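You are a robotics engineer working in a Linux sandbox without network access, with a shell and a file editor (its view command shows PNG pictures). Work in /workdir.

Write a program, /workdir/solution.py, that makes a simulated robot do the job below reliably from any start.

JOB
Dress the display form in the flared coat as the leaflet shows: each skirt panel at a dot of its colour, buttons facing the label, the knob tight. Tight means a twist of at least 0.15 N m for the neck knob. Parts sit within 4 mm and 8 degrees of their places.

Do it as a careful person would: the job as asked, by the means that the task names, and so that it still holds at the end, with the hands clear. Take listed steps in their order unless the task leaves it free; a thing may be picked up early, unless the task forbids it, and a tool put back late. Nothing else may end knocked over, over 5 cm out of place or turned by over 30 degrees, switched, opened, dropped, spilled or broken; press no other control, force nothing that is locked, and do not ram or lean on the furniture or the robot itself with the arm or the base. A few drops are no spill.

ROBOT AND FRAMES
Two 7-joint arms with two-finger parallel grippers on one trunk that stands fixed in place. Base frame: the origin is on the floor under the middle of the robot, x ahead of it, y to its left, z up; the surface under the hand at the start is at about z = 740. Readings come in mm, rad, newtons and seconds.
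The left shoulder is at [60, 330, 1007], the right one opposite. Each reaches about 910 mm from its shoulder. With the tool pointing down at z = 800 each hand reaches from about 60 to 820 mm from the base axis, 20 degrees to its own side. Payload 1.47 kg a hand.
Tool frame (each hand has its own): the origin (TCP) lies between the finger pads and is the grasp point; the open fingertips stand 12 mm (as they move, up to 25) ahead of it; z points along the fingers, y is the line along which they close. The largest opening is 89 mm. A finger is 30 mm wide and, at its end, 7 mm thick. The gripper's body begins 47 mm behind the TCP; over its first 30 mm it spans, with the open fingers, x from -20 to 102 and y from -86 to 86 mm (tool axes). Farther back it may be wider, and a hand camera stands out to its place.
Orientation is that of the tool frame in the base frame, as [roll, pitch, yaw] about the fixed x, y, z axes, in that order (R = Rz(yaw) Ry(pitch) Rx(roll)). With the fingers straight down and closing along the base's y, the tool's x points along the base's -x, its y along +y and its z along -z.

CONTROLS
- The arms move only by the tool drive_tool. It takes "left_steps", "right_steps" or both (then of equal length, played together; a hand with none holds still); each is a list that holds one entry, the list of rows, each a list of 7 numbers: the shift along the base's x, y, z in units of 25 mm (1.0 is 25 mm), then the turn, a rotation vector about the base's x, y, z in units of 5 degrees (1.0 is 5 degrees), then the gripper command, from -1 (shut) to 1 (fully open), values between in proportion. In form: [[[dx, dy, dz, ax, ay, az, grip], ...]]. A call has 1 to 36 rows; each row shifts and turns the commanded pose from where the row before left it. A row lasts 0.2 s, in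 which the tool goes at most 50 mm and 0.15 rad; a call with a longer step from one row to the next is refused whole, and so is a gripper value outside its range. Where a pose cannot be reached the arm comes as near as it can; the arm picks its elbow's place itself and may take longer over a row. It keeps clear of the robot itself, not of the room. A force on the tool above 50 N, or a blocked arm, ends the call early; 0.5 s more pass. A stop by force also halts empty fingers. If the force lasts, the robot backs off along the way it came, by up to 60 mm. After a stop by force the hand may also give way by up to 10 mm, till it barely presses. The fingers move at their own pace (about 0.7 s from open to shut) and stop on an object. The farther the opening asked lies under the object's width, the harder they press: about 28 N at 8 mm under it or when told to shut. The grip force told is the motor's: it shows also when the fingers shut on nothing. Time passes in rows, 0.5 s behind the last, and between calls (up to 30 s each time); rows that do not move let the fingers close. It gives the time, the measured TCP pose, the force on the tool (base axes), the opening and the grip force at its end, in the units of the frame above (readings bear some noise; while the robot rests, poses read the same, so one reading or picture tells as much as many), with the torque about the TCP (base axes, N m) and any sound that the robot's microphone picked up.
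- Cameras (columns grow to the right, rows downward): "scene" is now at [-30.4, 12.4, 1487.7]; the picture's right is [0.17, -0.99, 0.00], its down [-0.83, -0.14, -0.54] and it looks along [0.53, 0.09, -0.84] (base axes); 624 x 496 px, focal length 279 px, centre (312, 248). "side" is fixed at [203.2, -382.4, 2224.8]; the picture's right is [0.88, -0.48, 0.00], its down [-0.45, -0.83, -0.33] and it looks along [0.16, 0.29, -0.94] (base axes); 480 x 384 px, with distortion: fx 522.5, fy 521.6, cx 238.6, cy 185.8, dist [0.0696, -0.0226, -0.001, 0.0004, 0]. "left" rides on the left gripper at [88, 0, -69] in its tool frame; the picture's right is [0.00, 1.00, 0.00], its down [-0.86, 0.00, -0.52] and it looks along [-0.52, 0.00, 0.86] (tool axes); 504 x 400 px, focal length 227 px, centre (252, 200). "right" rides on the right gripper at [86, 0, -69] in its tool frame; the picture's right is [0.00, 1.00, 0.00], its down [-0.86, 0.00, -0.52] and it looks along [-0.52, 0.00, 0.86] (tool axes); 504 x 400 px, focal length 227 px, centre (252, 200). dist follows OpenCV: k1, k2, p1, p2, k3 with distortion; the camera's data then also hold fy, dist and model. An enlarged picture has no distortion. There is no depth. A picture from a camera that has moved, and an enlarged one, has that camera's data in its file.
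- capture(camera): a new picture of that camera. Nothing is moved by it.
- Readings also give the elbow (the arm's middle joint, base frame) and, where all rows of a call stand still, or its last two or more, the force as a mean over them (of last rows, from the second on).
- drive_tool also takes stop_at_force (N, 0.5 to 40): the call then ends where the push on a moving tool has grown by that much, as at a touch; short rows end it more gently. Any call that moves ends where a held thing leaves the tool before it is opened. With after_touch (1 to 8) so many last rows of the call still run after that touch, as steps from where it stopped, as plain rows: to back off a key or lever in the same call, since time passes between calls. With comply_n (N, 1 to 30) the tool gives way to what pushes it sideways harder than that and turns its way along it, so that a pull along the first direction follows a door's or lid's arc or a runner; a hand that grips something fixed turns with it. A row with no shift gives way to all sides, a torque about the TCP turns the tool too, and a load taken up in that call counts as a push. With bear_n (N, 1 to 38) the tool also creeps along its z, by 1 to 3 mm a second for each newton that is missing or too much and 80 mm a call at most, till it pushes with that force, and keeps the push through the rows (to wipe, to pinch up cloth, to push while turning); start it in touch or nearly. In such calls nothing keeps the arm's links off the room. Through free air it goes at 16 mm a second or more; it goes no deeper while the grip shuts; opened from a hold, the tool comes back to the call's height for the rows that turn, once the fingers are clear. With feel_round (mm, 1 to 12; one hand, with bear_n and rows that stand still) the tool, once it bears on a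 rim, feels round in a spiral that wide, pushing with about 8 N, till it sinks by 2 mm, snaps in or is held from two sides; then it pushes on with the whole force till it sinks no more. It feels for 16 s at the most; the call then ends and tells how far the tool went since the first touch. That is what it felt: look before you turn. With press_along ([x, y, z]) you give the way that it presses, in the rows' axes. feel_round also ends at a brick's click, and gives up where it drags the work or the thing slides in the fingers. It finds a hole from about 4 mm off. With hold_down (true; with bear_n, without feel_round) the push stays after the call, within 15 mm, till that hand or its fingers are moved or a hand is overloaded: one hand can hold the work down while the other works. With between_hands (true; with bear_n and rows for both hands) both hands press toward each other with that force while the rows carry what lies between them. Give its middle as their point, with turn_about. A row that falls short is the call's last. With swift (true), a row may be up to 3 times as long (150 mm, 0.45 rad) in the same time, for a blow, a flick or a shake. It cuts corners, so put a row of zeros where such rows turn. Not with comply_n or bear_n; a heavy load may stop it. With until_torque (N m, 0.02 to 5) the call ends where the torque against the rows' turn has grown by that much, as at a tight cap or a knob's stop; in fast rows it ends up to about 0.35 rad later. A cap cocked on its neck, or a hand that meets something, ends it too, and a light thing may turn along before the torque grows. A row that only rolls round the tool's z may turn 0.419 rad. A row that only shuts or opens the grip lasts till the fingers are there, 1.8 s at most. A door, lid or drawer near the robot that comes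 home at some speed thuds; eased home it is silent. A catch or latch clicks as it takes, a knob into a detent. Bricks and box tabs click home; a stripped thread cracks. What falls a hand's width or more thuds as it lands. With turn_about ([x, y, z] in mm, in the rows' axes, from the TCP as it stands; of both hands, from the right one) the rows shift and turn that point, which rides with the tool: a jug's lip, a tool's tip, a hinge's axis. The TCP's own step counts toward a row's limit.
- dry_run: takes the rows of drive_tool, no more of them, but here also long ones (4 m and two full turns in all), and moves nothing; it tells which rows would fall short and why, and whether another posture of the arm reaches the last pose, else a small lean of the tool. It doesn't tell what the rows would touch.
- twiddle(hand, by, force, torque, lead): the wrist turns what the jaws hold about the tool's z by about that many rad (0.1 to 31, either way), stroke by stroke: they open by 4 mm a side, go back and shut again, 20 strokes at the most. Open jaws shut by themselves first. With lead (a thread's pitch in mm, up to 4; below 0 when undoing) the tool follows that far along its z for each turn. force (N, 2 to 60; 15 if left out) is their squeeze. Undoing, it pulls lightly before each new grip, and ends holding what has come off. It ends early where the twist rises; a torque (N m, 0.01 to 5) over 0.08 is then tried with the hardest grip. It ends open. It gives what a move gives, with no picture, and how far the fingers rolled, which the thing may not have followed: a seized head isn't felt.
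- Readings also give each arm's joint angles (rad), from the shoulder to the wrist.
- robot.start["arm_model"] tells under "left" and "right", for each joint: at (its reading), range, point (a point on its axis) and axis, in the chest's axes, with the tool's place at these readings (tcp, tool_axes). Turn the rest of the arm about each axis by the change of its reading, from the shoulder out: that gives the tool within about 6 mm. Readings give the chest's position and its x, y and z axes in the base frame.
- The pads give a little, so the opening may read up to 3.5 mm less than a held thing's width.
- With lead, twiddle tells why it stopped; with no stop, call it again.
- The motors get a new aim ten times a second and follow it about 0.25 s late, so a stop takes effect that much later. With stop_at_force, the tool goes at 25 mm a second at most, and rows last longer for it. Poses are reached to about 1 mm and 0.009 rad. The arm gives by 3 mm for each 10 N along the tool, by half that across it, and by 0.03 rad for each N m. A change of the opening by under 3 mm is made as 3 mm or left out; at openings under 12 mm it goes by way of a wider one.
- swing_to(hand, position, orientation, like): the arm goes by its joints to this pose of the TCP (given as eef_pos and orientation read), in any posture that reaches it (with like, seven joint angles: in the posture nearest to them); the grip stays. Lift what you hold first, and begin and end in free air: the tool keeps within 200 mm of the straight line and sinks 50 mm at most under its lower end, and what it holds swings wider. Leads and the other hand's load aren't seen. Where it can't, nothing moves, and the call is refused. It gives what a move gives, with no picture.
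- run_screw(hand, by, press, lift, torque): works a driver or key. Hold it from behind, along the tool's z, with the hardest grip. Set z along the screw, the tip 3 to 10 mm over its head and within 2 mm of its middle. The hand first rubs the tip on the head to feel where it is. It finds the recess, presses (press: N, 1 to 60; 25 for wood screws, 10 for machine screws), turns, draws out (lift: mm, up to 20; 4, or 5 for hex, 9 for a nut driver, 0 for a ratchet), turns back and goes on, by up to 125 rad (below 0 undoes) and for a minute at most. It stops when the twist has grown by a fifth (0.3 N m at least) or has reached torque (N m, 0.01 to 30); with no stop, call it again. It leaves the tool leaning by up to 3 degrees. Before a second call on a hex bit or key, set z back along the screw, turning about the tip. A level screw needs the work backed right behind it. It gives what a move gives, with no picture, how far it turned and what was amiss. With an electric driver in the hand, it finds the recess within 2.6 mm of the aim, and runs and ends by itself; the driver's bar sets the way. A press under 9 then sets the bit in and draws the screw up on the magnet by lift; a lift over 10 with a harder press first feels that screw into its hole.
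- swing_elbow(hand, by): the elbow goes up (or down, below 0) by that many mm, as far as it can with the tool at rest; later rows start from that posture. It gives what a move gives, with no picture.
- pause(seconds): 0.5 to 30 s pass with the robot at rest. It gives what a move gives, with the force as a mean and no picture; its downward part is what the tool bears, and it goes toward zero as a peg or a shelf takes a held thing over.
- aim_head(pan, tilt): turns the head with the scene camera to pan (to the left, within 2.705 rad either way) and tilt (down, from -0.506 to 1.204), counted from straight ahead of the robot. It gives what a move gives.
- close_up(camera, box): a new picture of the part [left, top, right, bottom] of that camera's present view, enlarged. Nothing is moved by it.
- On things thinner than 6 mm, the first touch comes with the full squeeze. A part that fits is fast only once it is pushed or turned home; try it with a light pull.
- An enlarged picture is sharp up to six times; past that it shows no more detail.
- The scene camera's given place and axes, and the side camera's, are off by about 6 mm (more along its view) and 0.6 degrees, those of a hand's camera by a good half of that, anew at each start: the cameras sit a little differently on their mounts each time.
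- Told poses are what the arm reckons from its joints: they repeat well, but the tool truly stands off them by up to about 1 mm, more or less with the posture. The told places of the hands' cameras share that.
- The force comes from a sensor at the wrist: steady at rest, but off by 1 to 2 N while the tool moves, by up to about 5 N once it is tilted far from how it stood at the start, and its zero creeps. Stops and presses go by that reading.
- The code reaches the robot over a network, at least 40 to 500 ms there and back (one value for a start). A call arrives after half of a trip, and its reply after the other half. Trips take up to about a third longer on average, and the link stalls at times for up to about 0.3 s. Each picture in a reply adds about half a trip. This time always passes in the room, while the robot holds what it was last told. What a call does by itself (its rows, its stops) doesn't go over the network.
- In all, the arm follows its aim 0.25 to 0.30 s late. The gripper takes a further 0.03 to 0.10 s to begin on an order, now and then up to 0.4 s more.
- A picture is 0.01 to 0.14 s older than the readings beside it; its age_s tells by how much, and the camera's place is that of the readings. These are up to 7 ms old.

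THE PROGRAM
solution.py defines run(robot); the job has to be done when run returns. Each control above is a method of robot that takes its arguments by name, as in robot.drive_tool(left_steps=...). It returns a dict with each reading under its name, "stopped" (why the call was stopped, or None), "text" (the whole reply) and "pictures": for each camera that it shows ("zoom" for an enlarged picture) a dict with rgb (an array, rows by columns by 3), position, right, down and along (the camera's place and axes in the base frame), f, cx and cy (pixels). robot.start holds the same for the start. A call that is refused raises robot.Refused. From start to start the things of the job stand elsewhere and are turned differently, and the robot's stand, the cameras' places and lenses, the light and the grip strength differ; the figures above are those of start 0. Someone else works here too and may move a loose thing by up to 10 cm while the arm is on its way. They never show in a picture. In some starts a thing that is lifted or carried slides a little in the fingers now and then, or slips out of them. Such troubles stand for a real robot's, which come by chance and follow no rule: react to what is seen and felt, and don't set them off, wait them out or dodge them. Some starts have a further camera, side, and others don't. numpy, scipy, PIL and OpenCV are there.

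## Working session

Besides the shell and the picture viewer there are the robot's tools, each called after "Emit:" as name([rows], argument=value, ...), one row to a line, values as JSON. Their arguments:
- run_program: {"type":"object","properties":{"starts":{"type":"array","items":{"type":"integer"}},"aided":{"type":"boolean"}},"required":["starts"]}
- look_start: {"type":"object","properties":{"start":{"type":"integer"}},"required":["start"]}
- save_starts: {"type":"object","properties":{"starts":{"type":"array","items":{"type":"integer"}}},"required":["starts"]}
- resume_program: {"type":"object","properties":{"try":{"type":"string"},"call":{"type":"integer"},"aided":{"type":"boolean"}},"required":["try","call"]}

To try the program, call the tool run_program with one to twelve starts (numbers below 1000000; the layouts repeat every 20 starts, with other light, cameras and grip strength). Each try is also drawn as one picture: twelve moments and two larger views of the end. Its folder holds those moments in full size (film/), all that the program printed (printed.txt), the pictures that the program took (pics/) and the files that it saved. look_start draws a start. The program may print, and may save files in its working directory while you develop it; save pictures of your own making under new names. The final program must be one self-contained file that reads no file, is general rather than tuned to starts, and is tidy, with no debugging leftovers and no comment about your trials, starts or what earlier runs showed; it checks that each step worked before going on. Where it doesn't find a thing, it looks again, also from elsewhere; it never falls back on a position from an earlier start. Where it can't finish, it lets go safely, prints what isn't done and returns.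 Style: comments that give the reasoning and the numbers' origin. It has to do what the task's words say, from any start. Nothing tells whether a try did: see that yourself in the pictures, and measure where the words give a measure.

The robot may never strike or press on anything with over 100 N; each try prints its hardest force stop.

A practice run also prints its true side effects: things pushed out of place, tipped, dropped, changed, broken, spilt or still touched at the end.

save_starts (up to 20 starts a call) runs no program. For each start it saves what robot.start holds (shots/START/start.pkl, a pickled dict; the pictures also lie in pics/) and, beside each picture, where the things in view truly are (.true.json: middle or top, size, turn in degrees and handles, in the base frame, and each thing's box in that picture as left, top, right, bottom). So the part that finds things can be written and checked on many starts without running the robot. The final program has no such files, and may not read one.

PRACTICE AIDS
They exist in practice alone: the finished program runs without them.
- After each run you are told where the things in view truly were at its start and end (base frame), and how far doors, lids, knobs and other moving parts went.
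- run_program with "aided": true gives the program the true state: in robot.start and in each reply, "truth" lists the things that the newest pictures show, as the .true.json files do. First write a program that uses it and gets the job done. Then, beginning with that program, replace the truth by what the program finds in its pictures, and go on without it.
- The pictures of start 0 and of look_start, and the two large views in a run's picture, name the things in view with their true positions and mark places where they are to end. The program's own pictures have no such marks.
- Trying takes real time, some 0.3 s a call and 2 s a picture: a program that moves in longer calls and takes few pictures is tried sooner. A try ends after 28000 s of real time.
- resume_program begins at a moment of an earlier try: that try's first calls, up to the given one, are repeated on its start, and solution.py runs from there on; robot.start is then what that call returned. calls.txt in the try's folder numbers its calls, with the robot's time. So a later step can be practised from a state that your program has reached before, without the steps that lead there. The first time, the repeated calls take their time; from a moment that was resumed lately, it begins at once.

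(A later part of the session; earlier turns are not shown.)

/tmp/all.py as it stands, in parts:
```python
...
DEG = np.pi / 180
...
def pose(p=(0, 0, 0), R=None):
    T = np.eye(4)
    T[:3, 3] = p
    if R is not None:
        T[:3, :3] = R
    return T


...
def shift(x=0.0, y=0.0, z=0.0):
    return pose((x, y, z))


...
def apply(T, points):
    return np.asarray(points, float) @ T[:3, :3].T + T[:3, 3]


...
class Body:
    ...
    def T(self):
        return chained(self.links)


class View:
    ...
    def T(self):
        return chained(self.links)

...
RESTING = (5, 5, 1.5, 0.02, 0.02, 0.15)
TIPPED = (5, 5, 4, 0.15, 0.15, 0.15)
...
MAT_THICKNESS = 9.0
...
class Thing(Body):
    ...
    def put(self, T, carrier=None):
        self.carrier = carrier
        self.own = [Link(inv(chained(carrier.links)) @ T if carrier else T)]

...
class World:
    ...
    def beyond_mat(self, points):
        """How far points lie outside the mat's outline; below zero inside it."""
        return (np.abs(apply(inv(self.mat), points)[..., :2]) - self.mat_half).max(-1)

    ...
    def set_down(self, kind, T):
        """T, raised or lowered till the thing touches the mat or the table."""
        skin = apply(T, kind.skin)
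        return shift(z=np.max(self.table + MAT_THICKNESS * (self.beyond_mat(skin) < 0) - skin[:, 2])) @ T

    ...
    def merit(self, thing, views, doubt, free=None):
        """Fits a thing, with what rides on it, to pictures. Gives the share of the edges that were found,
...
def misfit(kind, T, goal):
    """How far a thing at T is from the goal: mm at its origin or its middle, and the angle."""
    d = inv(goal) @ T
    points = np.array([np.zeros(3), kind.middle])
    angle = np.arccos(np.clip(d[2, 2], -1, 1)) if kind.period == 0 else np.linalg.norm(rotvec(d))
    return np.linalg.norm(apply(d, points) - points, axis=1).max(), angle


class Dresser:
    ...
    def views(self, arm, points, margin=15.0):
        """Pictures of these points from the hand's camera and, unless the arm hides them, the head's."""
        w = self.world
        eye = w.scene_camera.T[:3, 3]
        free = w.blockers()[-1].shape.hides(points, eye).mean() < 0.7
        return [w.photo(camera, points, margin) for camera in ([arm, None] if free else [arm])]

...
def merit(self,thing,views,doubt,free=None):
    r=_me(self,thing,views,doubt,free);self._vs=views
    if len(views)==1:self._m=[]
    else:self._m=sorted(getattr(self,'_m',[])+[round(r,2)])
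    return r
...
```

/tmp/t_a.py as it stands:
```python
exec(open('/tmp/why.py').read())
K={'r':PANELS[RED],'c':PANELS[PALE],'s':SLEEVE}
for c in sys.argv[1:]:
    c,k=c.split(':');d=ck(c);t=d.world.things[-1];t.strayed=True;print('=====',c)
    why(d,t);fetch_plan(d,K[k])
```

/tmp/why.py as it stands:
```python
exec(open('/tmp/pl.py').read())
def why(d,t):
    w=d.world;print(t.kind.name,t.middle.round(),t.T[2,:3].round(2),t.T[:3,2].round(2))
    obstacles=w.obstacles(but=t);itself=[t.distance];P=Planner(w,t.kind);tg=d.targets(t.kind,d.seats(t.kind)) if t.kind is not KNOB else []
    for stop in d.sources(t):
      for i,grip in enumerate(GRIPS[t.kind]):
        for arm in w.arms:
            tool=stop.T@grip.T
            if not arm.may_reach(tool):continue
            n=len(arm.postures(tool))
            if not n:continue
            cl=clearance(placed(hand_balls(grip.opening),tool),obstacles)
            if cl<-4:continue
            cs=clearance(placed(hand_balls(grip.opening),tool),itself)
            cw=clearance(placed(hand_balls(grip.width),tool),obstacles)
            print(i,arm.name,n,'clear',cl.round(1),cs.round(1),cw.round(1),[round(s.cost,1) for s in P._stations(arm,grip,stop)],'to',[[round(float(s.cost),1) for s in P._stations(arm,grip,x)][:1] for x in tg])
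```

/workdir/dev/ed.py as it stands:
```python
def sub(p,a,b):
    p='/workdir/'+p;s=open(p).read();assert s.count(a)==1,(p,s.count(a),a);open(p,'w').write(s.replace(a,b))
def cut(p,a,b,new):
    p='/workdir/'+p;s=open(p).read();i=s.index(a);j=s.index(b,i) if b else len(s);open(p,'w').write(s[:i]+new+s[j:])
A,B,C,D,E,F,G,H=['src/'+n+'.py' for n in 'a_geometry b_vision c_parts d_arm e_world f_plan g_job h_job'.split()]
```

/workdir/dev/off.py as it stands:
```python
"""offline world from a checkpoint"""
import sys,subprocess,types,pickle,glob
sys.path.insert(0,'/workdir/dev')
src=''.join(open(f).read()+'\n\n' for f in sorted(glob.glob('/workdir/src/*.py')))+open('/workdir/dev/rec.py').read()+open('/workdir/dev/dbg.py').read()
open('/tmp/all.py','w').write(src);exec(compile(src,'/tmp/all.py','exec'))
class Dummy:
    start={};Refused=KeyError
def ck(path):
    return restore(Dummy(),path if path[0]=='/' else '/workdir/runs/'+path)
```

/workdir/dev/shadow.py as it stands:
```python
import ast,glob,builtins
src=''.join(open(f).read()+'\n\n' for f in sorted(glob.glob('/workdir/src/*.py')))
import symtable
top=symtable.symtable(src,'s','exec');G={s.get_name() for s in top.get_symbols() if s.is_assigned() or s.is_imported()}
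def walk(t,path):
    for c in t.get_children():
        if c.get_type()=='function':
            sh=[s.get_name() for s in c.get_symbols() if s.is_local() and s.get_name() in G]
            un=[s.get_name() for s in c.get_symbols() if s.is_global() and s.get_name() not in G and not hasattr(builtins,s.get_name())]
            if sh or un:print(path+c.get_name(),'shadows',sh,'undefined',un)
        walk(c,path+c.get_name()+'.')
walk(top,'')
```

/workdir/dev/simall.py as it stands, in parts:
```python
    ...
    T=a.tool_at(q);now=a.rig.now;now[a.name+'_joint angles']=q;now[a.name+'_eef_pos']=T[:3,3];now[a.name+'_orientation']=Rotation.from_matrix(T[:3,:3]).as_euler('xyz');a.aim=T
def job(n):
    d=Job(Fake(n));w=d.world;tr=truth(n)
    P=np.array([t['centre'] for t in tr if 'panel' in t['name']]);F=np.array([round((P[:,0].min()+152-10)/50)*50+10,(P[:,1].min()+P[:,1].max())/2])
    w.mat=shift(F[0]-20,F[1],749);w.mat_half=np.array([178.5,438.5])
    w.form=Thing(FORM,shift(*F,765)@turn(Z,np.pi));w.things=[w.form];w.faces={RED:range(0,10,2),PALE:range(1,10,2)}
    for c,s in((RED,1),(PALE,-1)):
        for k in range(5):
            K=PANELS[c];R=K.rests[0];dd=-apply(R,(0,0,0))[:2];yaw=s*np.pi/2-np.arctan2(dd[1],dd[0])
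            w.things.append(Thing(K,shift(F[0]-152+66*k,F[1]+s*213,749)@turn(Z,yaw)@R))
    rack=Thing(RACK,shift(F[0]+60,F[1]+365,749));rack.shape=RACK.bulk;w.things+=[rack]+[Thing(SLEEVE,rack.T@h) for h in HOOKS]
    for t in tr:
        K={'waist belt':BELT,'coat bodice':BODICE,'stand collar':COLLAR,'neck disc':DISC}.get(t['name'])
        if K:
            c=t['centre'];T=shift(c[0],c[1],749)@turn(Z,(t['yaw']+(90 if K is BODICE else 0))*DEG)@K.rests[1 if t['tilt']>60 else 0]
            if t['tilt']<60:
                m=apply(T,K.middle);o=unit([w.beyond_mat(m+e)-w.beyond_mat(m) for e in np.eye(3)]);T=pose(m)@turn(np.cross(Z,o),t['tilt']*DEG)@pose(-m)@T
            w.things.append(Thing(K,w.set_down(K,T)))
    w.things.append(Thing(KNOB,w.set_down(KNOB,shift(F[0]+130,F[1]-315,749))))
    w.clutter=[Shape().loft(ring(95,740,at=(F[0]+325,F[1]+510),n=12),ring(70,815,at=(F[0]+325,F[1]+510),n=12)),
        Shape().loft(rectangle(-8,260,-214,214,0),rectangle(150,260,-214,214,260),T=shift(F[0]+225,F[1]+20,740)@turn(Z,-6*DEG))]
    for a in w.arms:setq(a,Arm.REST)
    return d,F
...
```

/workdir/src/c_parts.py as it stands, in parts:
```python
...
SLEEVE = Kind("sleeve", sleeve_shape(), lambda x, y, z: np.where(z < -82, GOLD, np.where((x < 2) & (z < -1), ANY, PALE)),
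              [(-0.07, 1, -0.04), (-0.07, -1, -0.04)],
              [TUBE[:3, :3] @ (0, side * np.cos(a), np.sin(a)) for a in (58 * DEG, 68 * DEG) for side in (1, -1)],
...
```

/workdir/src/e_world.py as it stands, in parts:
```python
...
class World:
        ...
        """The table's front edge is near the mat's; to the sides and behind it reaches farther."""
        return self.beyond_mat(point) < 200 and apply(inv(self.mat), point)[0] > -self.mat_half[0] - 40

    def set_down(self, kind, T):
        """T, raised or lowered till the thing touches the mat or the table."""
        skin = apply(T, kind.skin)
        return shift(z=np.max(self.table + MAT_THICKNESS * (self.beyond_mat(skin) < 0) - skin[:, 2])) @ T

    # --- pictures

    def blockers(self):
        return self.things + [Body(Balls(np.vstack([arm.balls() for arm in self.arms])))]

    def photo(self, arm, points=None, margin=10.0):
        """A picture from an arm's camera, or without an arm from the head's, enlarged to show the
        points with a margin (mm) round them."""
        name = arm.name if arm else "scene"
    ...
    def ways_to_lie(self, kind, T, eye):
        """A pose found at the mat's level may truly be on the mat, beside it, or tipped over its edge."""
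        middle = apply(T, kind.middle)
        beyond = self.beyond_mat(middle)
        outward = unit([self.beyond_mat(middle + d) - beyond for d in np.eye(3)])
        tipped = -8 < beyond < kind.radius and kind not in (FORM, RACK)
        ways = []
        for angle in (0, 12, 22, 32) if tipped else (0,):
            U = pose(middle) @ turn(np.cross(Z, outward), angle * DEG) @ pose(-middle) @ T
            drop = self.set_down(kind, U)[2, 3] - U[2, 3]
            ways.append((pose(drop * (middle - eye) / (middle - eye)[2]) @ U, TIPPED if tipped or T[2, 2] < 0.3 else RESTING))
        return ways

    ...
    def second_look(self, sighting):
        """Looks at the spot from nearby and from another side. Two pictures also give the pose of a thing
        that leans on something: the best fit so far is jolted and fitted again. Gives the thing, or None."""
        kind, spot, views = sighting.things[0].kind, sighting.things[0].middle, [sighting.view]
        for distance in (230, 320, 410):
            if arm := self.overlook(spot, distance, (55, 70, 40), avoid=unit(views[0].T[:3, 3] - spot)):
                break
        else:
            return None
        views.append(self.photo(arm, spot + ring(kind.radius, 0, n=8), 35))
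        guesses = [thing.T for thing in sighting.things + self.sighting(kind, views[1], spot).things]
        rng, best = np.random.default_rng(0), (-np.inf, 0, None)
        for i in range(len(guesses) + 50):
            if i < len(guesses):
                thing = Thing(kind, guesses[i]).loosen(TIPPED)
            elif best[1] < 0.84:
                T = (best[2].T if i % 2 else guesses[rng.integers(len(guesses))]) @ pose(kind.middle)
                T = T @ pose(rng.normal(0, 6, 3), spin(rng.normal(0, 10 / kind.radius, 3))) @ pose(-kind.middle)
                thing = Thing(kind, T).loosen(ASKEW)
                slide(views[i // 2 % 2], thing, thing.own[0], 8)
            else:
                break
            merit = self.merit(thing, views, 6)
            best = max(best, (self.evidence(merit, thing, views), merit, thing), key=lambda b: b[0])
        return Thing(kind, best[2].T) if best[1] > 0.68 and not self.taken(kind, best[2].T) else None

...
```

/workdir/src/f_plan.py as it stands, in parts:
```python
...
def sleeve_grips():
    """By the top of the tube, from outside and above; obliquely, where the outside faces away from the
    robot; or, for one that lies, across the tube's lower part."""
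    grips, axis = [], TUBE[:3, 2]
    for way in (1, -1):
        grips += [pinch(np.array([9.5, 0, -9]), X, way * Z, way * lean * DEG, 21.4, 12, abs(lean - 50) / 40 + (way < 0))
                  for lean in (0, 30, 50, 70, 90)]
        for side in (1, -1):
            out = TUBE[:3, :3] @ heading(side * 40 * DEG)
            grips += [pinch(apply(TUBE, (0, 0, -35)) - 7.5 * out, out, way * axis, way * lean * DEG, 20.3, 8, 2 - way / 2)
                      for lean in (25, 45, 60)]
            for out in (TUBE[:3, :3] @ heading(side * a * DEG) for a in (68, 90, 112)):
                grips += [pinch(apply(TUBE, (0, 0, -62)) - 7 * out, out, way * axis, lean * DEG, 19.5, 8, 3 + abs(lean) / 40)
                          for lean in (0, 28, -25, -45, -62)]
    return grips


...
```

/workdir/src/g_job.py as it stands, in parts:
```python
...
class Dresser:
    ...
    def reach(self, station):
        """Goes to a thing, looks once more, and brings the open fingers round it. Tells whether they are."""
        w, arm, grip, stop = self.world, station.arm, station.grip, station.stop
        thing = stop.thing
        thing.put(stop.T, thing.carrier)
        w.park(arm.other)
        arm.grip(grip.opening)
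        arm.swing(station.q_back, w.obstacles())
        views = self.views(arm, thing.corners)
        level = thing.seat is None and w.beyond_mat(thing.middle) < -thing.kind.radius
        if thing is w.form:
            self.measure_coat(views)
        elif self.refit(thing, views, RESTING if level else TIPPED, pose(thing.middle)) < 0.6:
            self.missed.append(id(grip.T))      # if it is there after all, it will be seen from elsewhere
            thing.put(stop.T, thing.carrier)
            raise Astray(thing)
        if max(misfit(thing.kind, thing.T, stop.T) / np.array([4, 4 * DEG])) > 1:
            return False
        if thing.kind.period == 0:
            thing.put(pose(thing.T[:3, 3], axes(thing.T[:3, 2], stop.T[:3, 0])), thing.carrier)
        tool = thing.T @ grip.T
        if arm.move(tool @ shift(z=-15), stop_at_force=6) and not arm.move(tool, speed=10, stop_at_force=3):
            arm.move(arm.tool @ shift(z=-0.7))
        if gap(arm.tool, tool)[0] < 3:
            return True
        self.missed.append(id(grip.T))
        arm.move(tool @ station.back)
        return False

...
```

View /tmp/m.png

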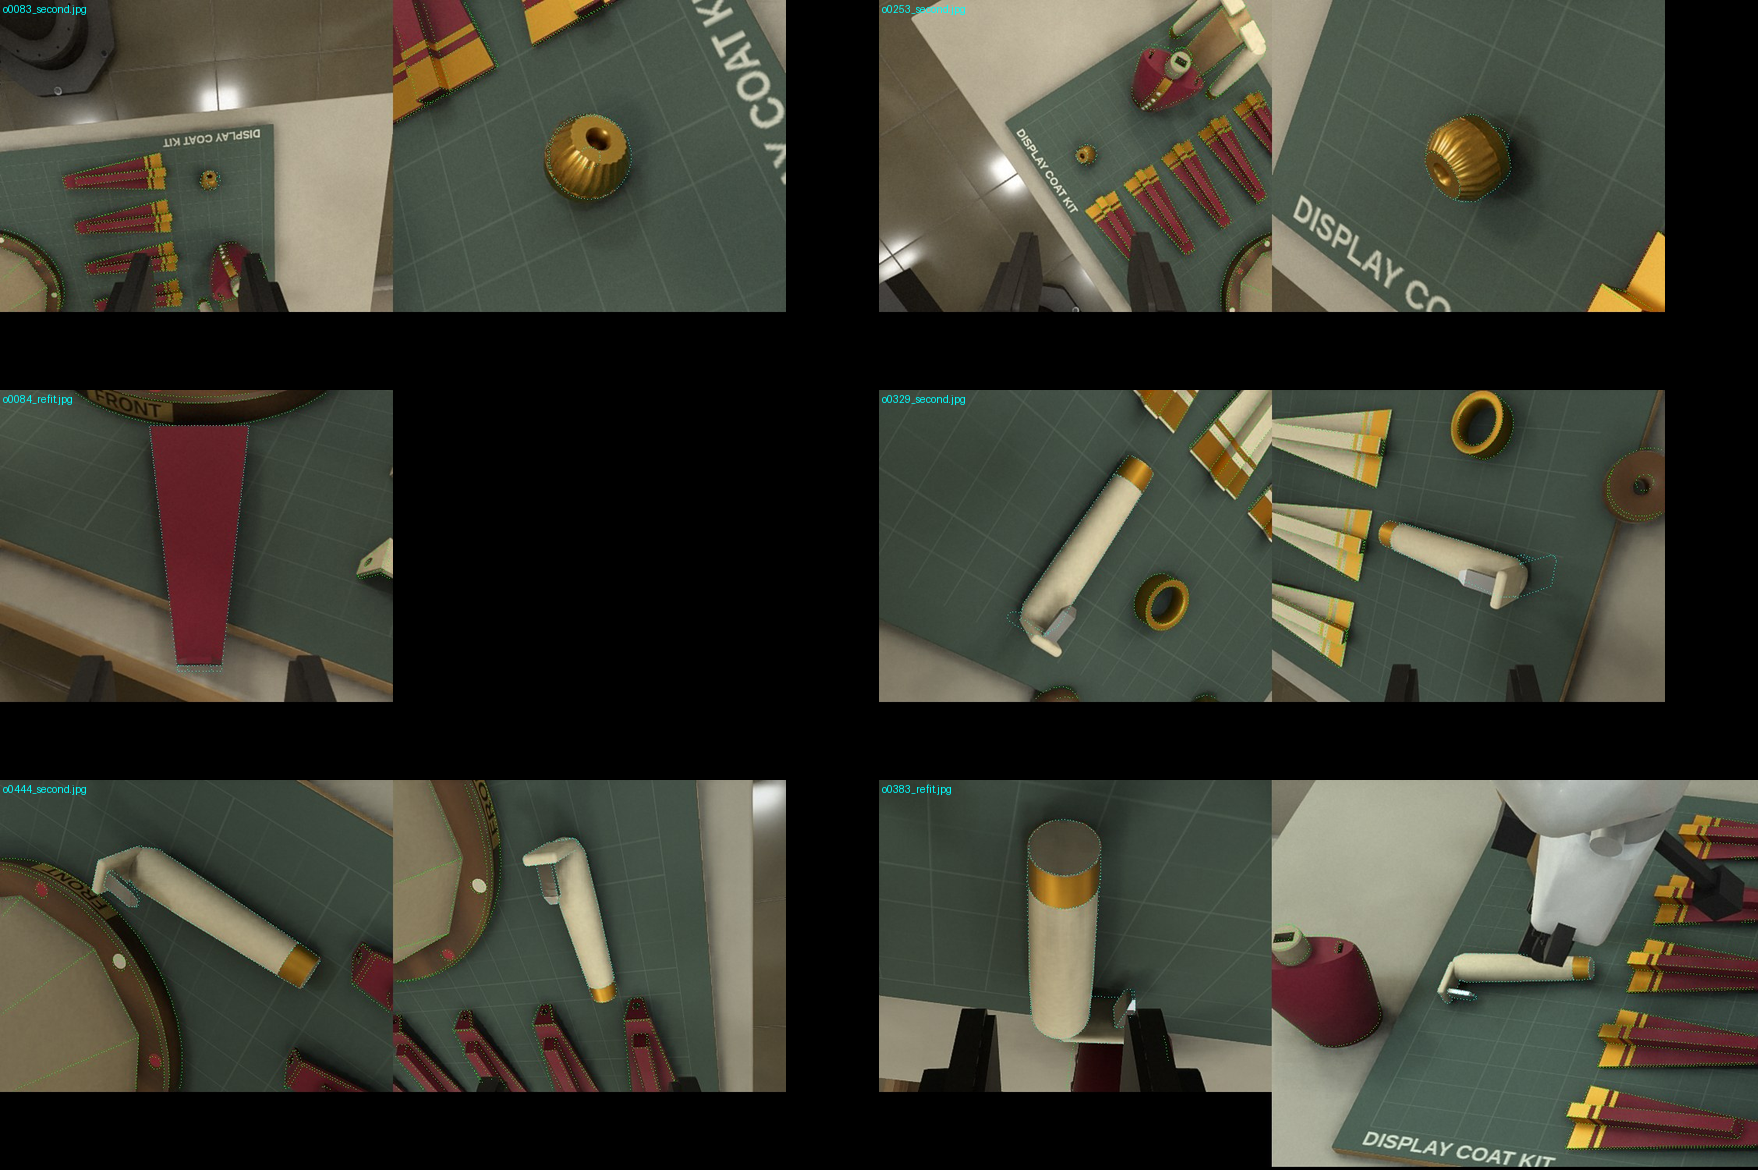

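```bash
cd /workdir; python3 - <<'E'
exec(open('/workdir/dev/ed.py').read())
cut(E,'''    def set_down(self''','''    # --- pictures''','''    def sunk(self, kind, T, doubt=0.0):
        """How far a thing at T would reach into the mat or the table, with the mat's edge in doubt by so much."""
        skin = apply(T, kind.skin)
        return np.max(self.table + MAT_THICKNESS * (self.beyond_mat(skin) < -doubt) - skin[:, 2])

    @staticmethod
    def raised(kind, T, rise, eye):
        """T, moved along the line of sight till it lies so much higher."""
        ray = apply(T, kind.middle) - eye
        return pose(rise * ray / ray[2]) @ T

''')
sub(E,'''            drop = self.set_down(kind, U)[2, 3] - U[2, 3]
            ways.append((pose(drop * (middle - eye) / (middle - eye)[2]) @ U, TIPPED if tipped or T[2, 2] < 0.3 else RESTING))
''','''            ways.append((self.raised(kind, U, self.sunk(kind, U), eye), TIPPED if tipped or T[2, 2] < 0.3 else RESTING))
''')
sub(E,'''            merit = self.merit(thing, views, 6)
            best''','''            merit = self.merit(thing, views, 6) - max(0.0, self.sunk(kind, thing.T, 6) - 4) / 20
            best''')
sub(G,'''        if max(misfit(thing.kind, thing.T, stop.T) / np.array([4, 4 * DEG])) > 1:
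''','''        elif (sunk := w.sunk(thing.kind, thing.T, 6)) > 2:      # one picture tells the distance poorly
            thing.put(w.raised(thing.kind, thing.T, sunk - 1, views[0].T[:3, 3]), thing.carrier)
        if max(misfit(thing.kind, thing.T, stop.T) / np.array([4, 4 * DEG])) > 1:
''')
sub(C,"[(-0.07, 1, -0.04), (-0.07, -1, -0.04)],","[(-0.07, 1, -0.04), (-0.07, -1, -0.04), (0.7, 0.7, 0.08), (0.7, -0.7, 0.08), (0.99, 0, 0.13)],")
sub(F,"for a in (68, 90, 112)):","for a in (68, 90, 112, 140, 168)):")
sub('dev/simall.py',"def job(n):","World.set_down=lambda s,k,T:shift(z=s.sunk(k,T))@T\ndef job(n):")
E
grep -n set_down src/*; python3 /tmp/t_a.py 035_start5/ck0449.pkl:s | sed 's/np.float64//g' | cut -c1-120
```

```text
===== 035_start5/ck0449.pkl
sleeve [378. 138. 768.] [-0.98 -0.16 -0.14] [-0.03 -0.99 -0.14]
28 left 268 clear -2.6 4.0 -1.3 [] to [[], []]
28 right 93 clear -2.6 4.0 -1.3 [] to [[], []]
29 left 239 clear -1.2 4.1 0.1 [] to [[], []]
29 right 188 clear -1.2 4.1 0.1 [] to [[], []]
30 left 292 clear -1.4 4.3 -0.1 [] to [[], []]
31 left 308 clear -1.2 4.2 0.1 [] to [[], []]
52 left 313 clear -3.8 4.2 -1.9 [] to [[], []]
52 right 639 clear -3.8 4.2 -1.9 [] to [[], []]
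54 left 282 clear -3.9 4.3 -1.9 [] to [[], []]
54 right 34 clear -3.9 4.3 -1.9 [] to [[], []]
56 left 297 clear 2.7 4.0 2.7 [(0.0), (0.5), (1.0)] to [[], []]
56 right 86 clear 2.7 4.0 2.7 [(0.4), (0.8), (0.9)] to [[], []]
57 left 265 clear 4.2 4.1 4.3 [(0.0), (0.0), (0.0)] to [[], []]
57 right 302 clear 4.2 4.1 4.3 [(0.0), (0.0), (0.0)] to [[], []]
58 left 367 clear 4.0 4.3 4.0 [(0.0), (0.0), (0.0)] to [[], []]
58 right 75 clear 4.0 4.3 4.0 [(1.3), (1.6), (2.7)] to [[], []]
59 left 390 clear 4.2 4.2 4.3 [(0.0), (0.0), (0.2)] to [[], []]
89 left 270 clear -2.6 4.0 -1.3 [] to [[], []]
89 right 97 clear -2.6 4.0 -1.3 [] to [[], []]
90 left 297 clear -1.3 4.3 -0.1 [] to [[], []]
91 left 238 clear -1.2 4.1 0.1 [] to [[], []]
91 right 184 clear -1.2 4.1 0.1 [] to [[], []]
113 left 166 clear -4.0 4.3 -2.1 [] to [[], []]
113 right 118 clear -4.0 4.3 -2.1 [] to [[], []]
114 left 324 clear -3.9 4.2 -2.0 [] to [[], []]
114 right 648 clear -3.9 4.2 -2.0 [] to [[], []]
115 left 258 clear -3.8 4.2 -1.9 [] to [[], []]
115 right 536 clear -3.8 4.2 -1.9 [] to [[], []]
117 left 315 clear 2.7 4.0 2.7 [(0.0), (0.0), (0.9)] to [[], []]
117 right 110 clear 2.7 4.0 2.7 [(0.0), (0.0), (0.5)] to [[], []]
118 left 378 clear 4.1 4.3 4.1 [(0.0), (0.0), (0.0)] to [[], []]
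118 right 103 clear 4.1 4.3 4.1 [(1.3), (1.3), (1.6)] to [[], []]
119 left 265 clear 4.2 4.1 4.2 [(0.0), (0.0), (0.0)] to [[], []]
119 right 264 clear 4.2 4.1 4.2 [(0.0), (0.0), (0.0)] to [[], []]
120 left 235 clear 4.2 4.2 4.3 [(0.1), (0.3), (0.6)] to [[], []]
120 right 446 clear 4.2 4.2 4.3 [(0.0), (0.0), (0.4)] to [[], []]
121 left 173 clear 3.8 1.6 3.9 [] to [[], []]
121 right 589 clear 3.8 1.6 3.9 [] to [[], []]
  relay 12.0 (array([ 353., -297.,  757.]), array([ 0.15, -0.53, -0.84]))
sleeve ('right', (0.0), [117], 0) 42 s
```

```bash
cd /workdir && python3 dev/shadow.py | grep -v "undefined \[\]"; wc -l src/*; cat dev/mk.sh; cat dev/t10.py; cat dev/t12.py; cat dev/c1.py
```

```text
    91 src/a_geometry.py
   404 src/b_vision.py
   157 src/c_parts.py
   406 src/d_arm.py
   540 src/e_world.py
   161 src/f_plan.py
   377 src/g_job.py
   325 src/h_job.py
  2461 total
#!/bin/bash
# mk.sh letters tail-file...
cd /workdir; L=$1; shift
: > solution.py
for f in src/*.py; do b=$(basename $f); if [[ $L == *${b:0:1}* ]]; then cat $f >> solution.py; printf '\n\n' >> solution.py; fi; done
cat "$@" >> solution.py
_run=run
def run(robot):_run(Recorder(robot))
# dev only: toss things on the mat again and again
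def run(robot):
    robot=Recorder(robot);d=Job(robot);d.look_round();w=d.world;d.home=w.form.T;rng=CH['rng']
    b=w.of(BODICE)[0];seats=d.seats
    def fake(kind):
        if kind in (SLEEVE,COLLAR):
            B=Thing(BODICE,w.form.T@shift(z=139));return [Seat(B,s.T) for s in seats(kind)][-1:] if kind is SLEEVE else [Seat(B,s.T) for s in seats(kind)]
        return seats(kind)
    d.seats=fake;d.better_turn=lambda *a:None
    class Done(Exception):pass
    for name,n in TOSS[CH['lay']]:
        kind=KINDS[name];left=[n];loose=Job.loose
        def step():
            t=d.held()
            if not t:return d.fetch(kind)
            arm=t.carrier;P=Planner(w,kind)
            if not d.offers:return d.deliver(t)
            d.check_hold(arm,t);d.check_hold(arm,t,d.views(arm,t.corners));print('READY',name)
            if not left[0]:
                d.set_aside(t);d.find_again(t);raise Done
            left[0]-=1;obs=w.obstacles();sp=d.free_spots(kind)
            for _ in range(600):
                p=sp[rng.integers(len(sp))]+[rng.uniform(0,50),rng.uniform(-30,30),rng.uniform(25,110)]
                T=pose(p,Rotation.random(random_state=rng).as_matrix())@pose(-kind.middle)
                if kind in PANELS.values() and (T[2,:3]@unit([1,0,FLARE]))>0.1+_/900:continue
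                tool=T@inv(t.T)@arm.tool
                if clearance(placed(np.vstack([hand_balls(arm.width+25),arm.load]),tool),obs)<8:continue
                qs=arm.best_postures(tool,obs,arm.q)
                if qs and arm.follow(qs[0][0],[tool@shift(z=-50)],obs,arm.other.q) is not None and arm.route(qs[0][0],obs):break
            arm.swing(qs[0][0],obs);print('CHAOS toss',name,t.middle.round(),t.T[2,:3].round(2))
            arm.grip(min(89,arm.width+30));arm.load=np.zeros((0,4));arm.move(arm.tool@shift(z=-50));d.missed=[];raise Astray(t)
        try:d.persist(step,lambda:False,8*n+6)
        except Done:print('Trying: all recovered',name)
        except Failed as e:
            print('Given up',name,left,e)
            with suppress(Failed):d.finish()
    d.finish()
SEED=0
PLANS={}
TOSS={0:[('red panel',6)],2:[('cream panel',6)],5:[('sleeve',6)],10:[('collar',3),('neck disc',3)],11:[('bodice',4),('sleeve',3)],16:[('knob',3),('belt',3)]}
```

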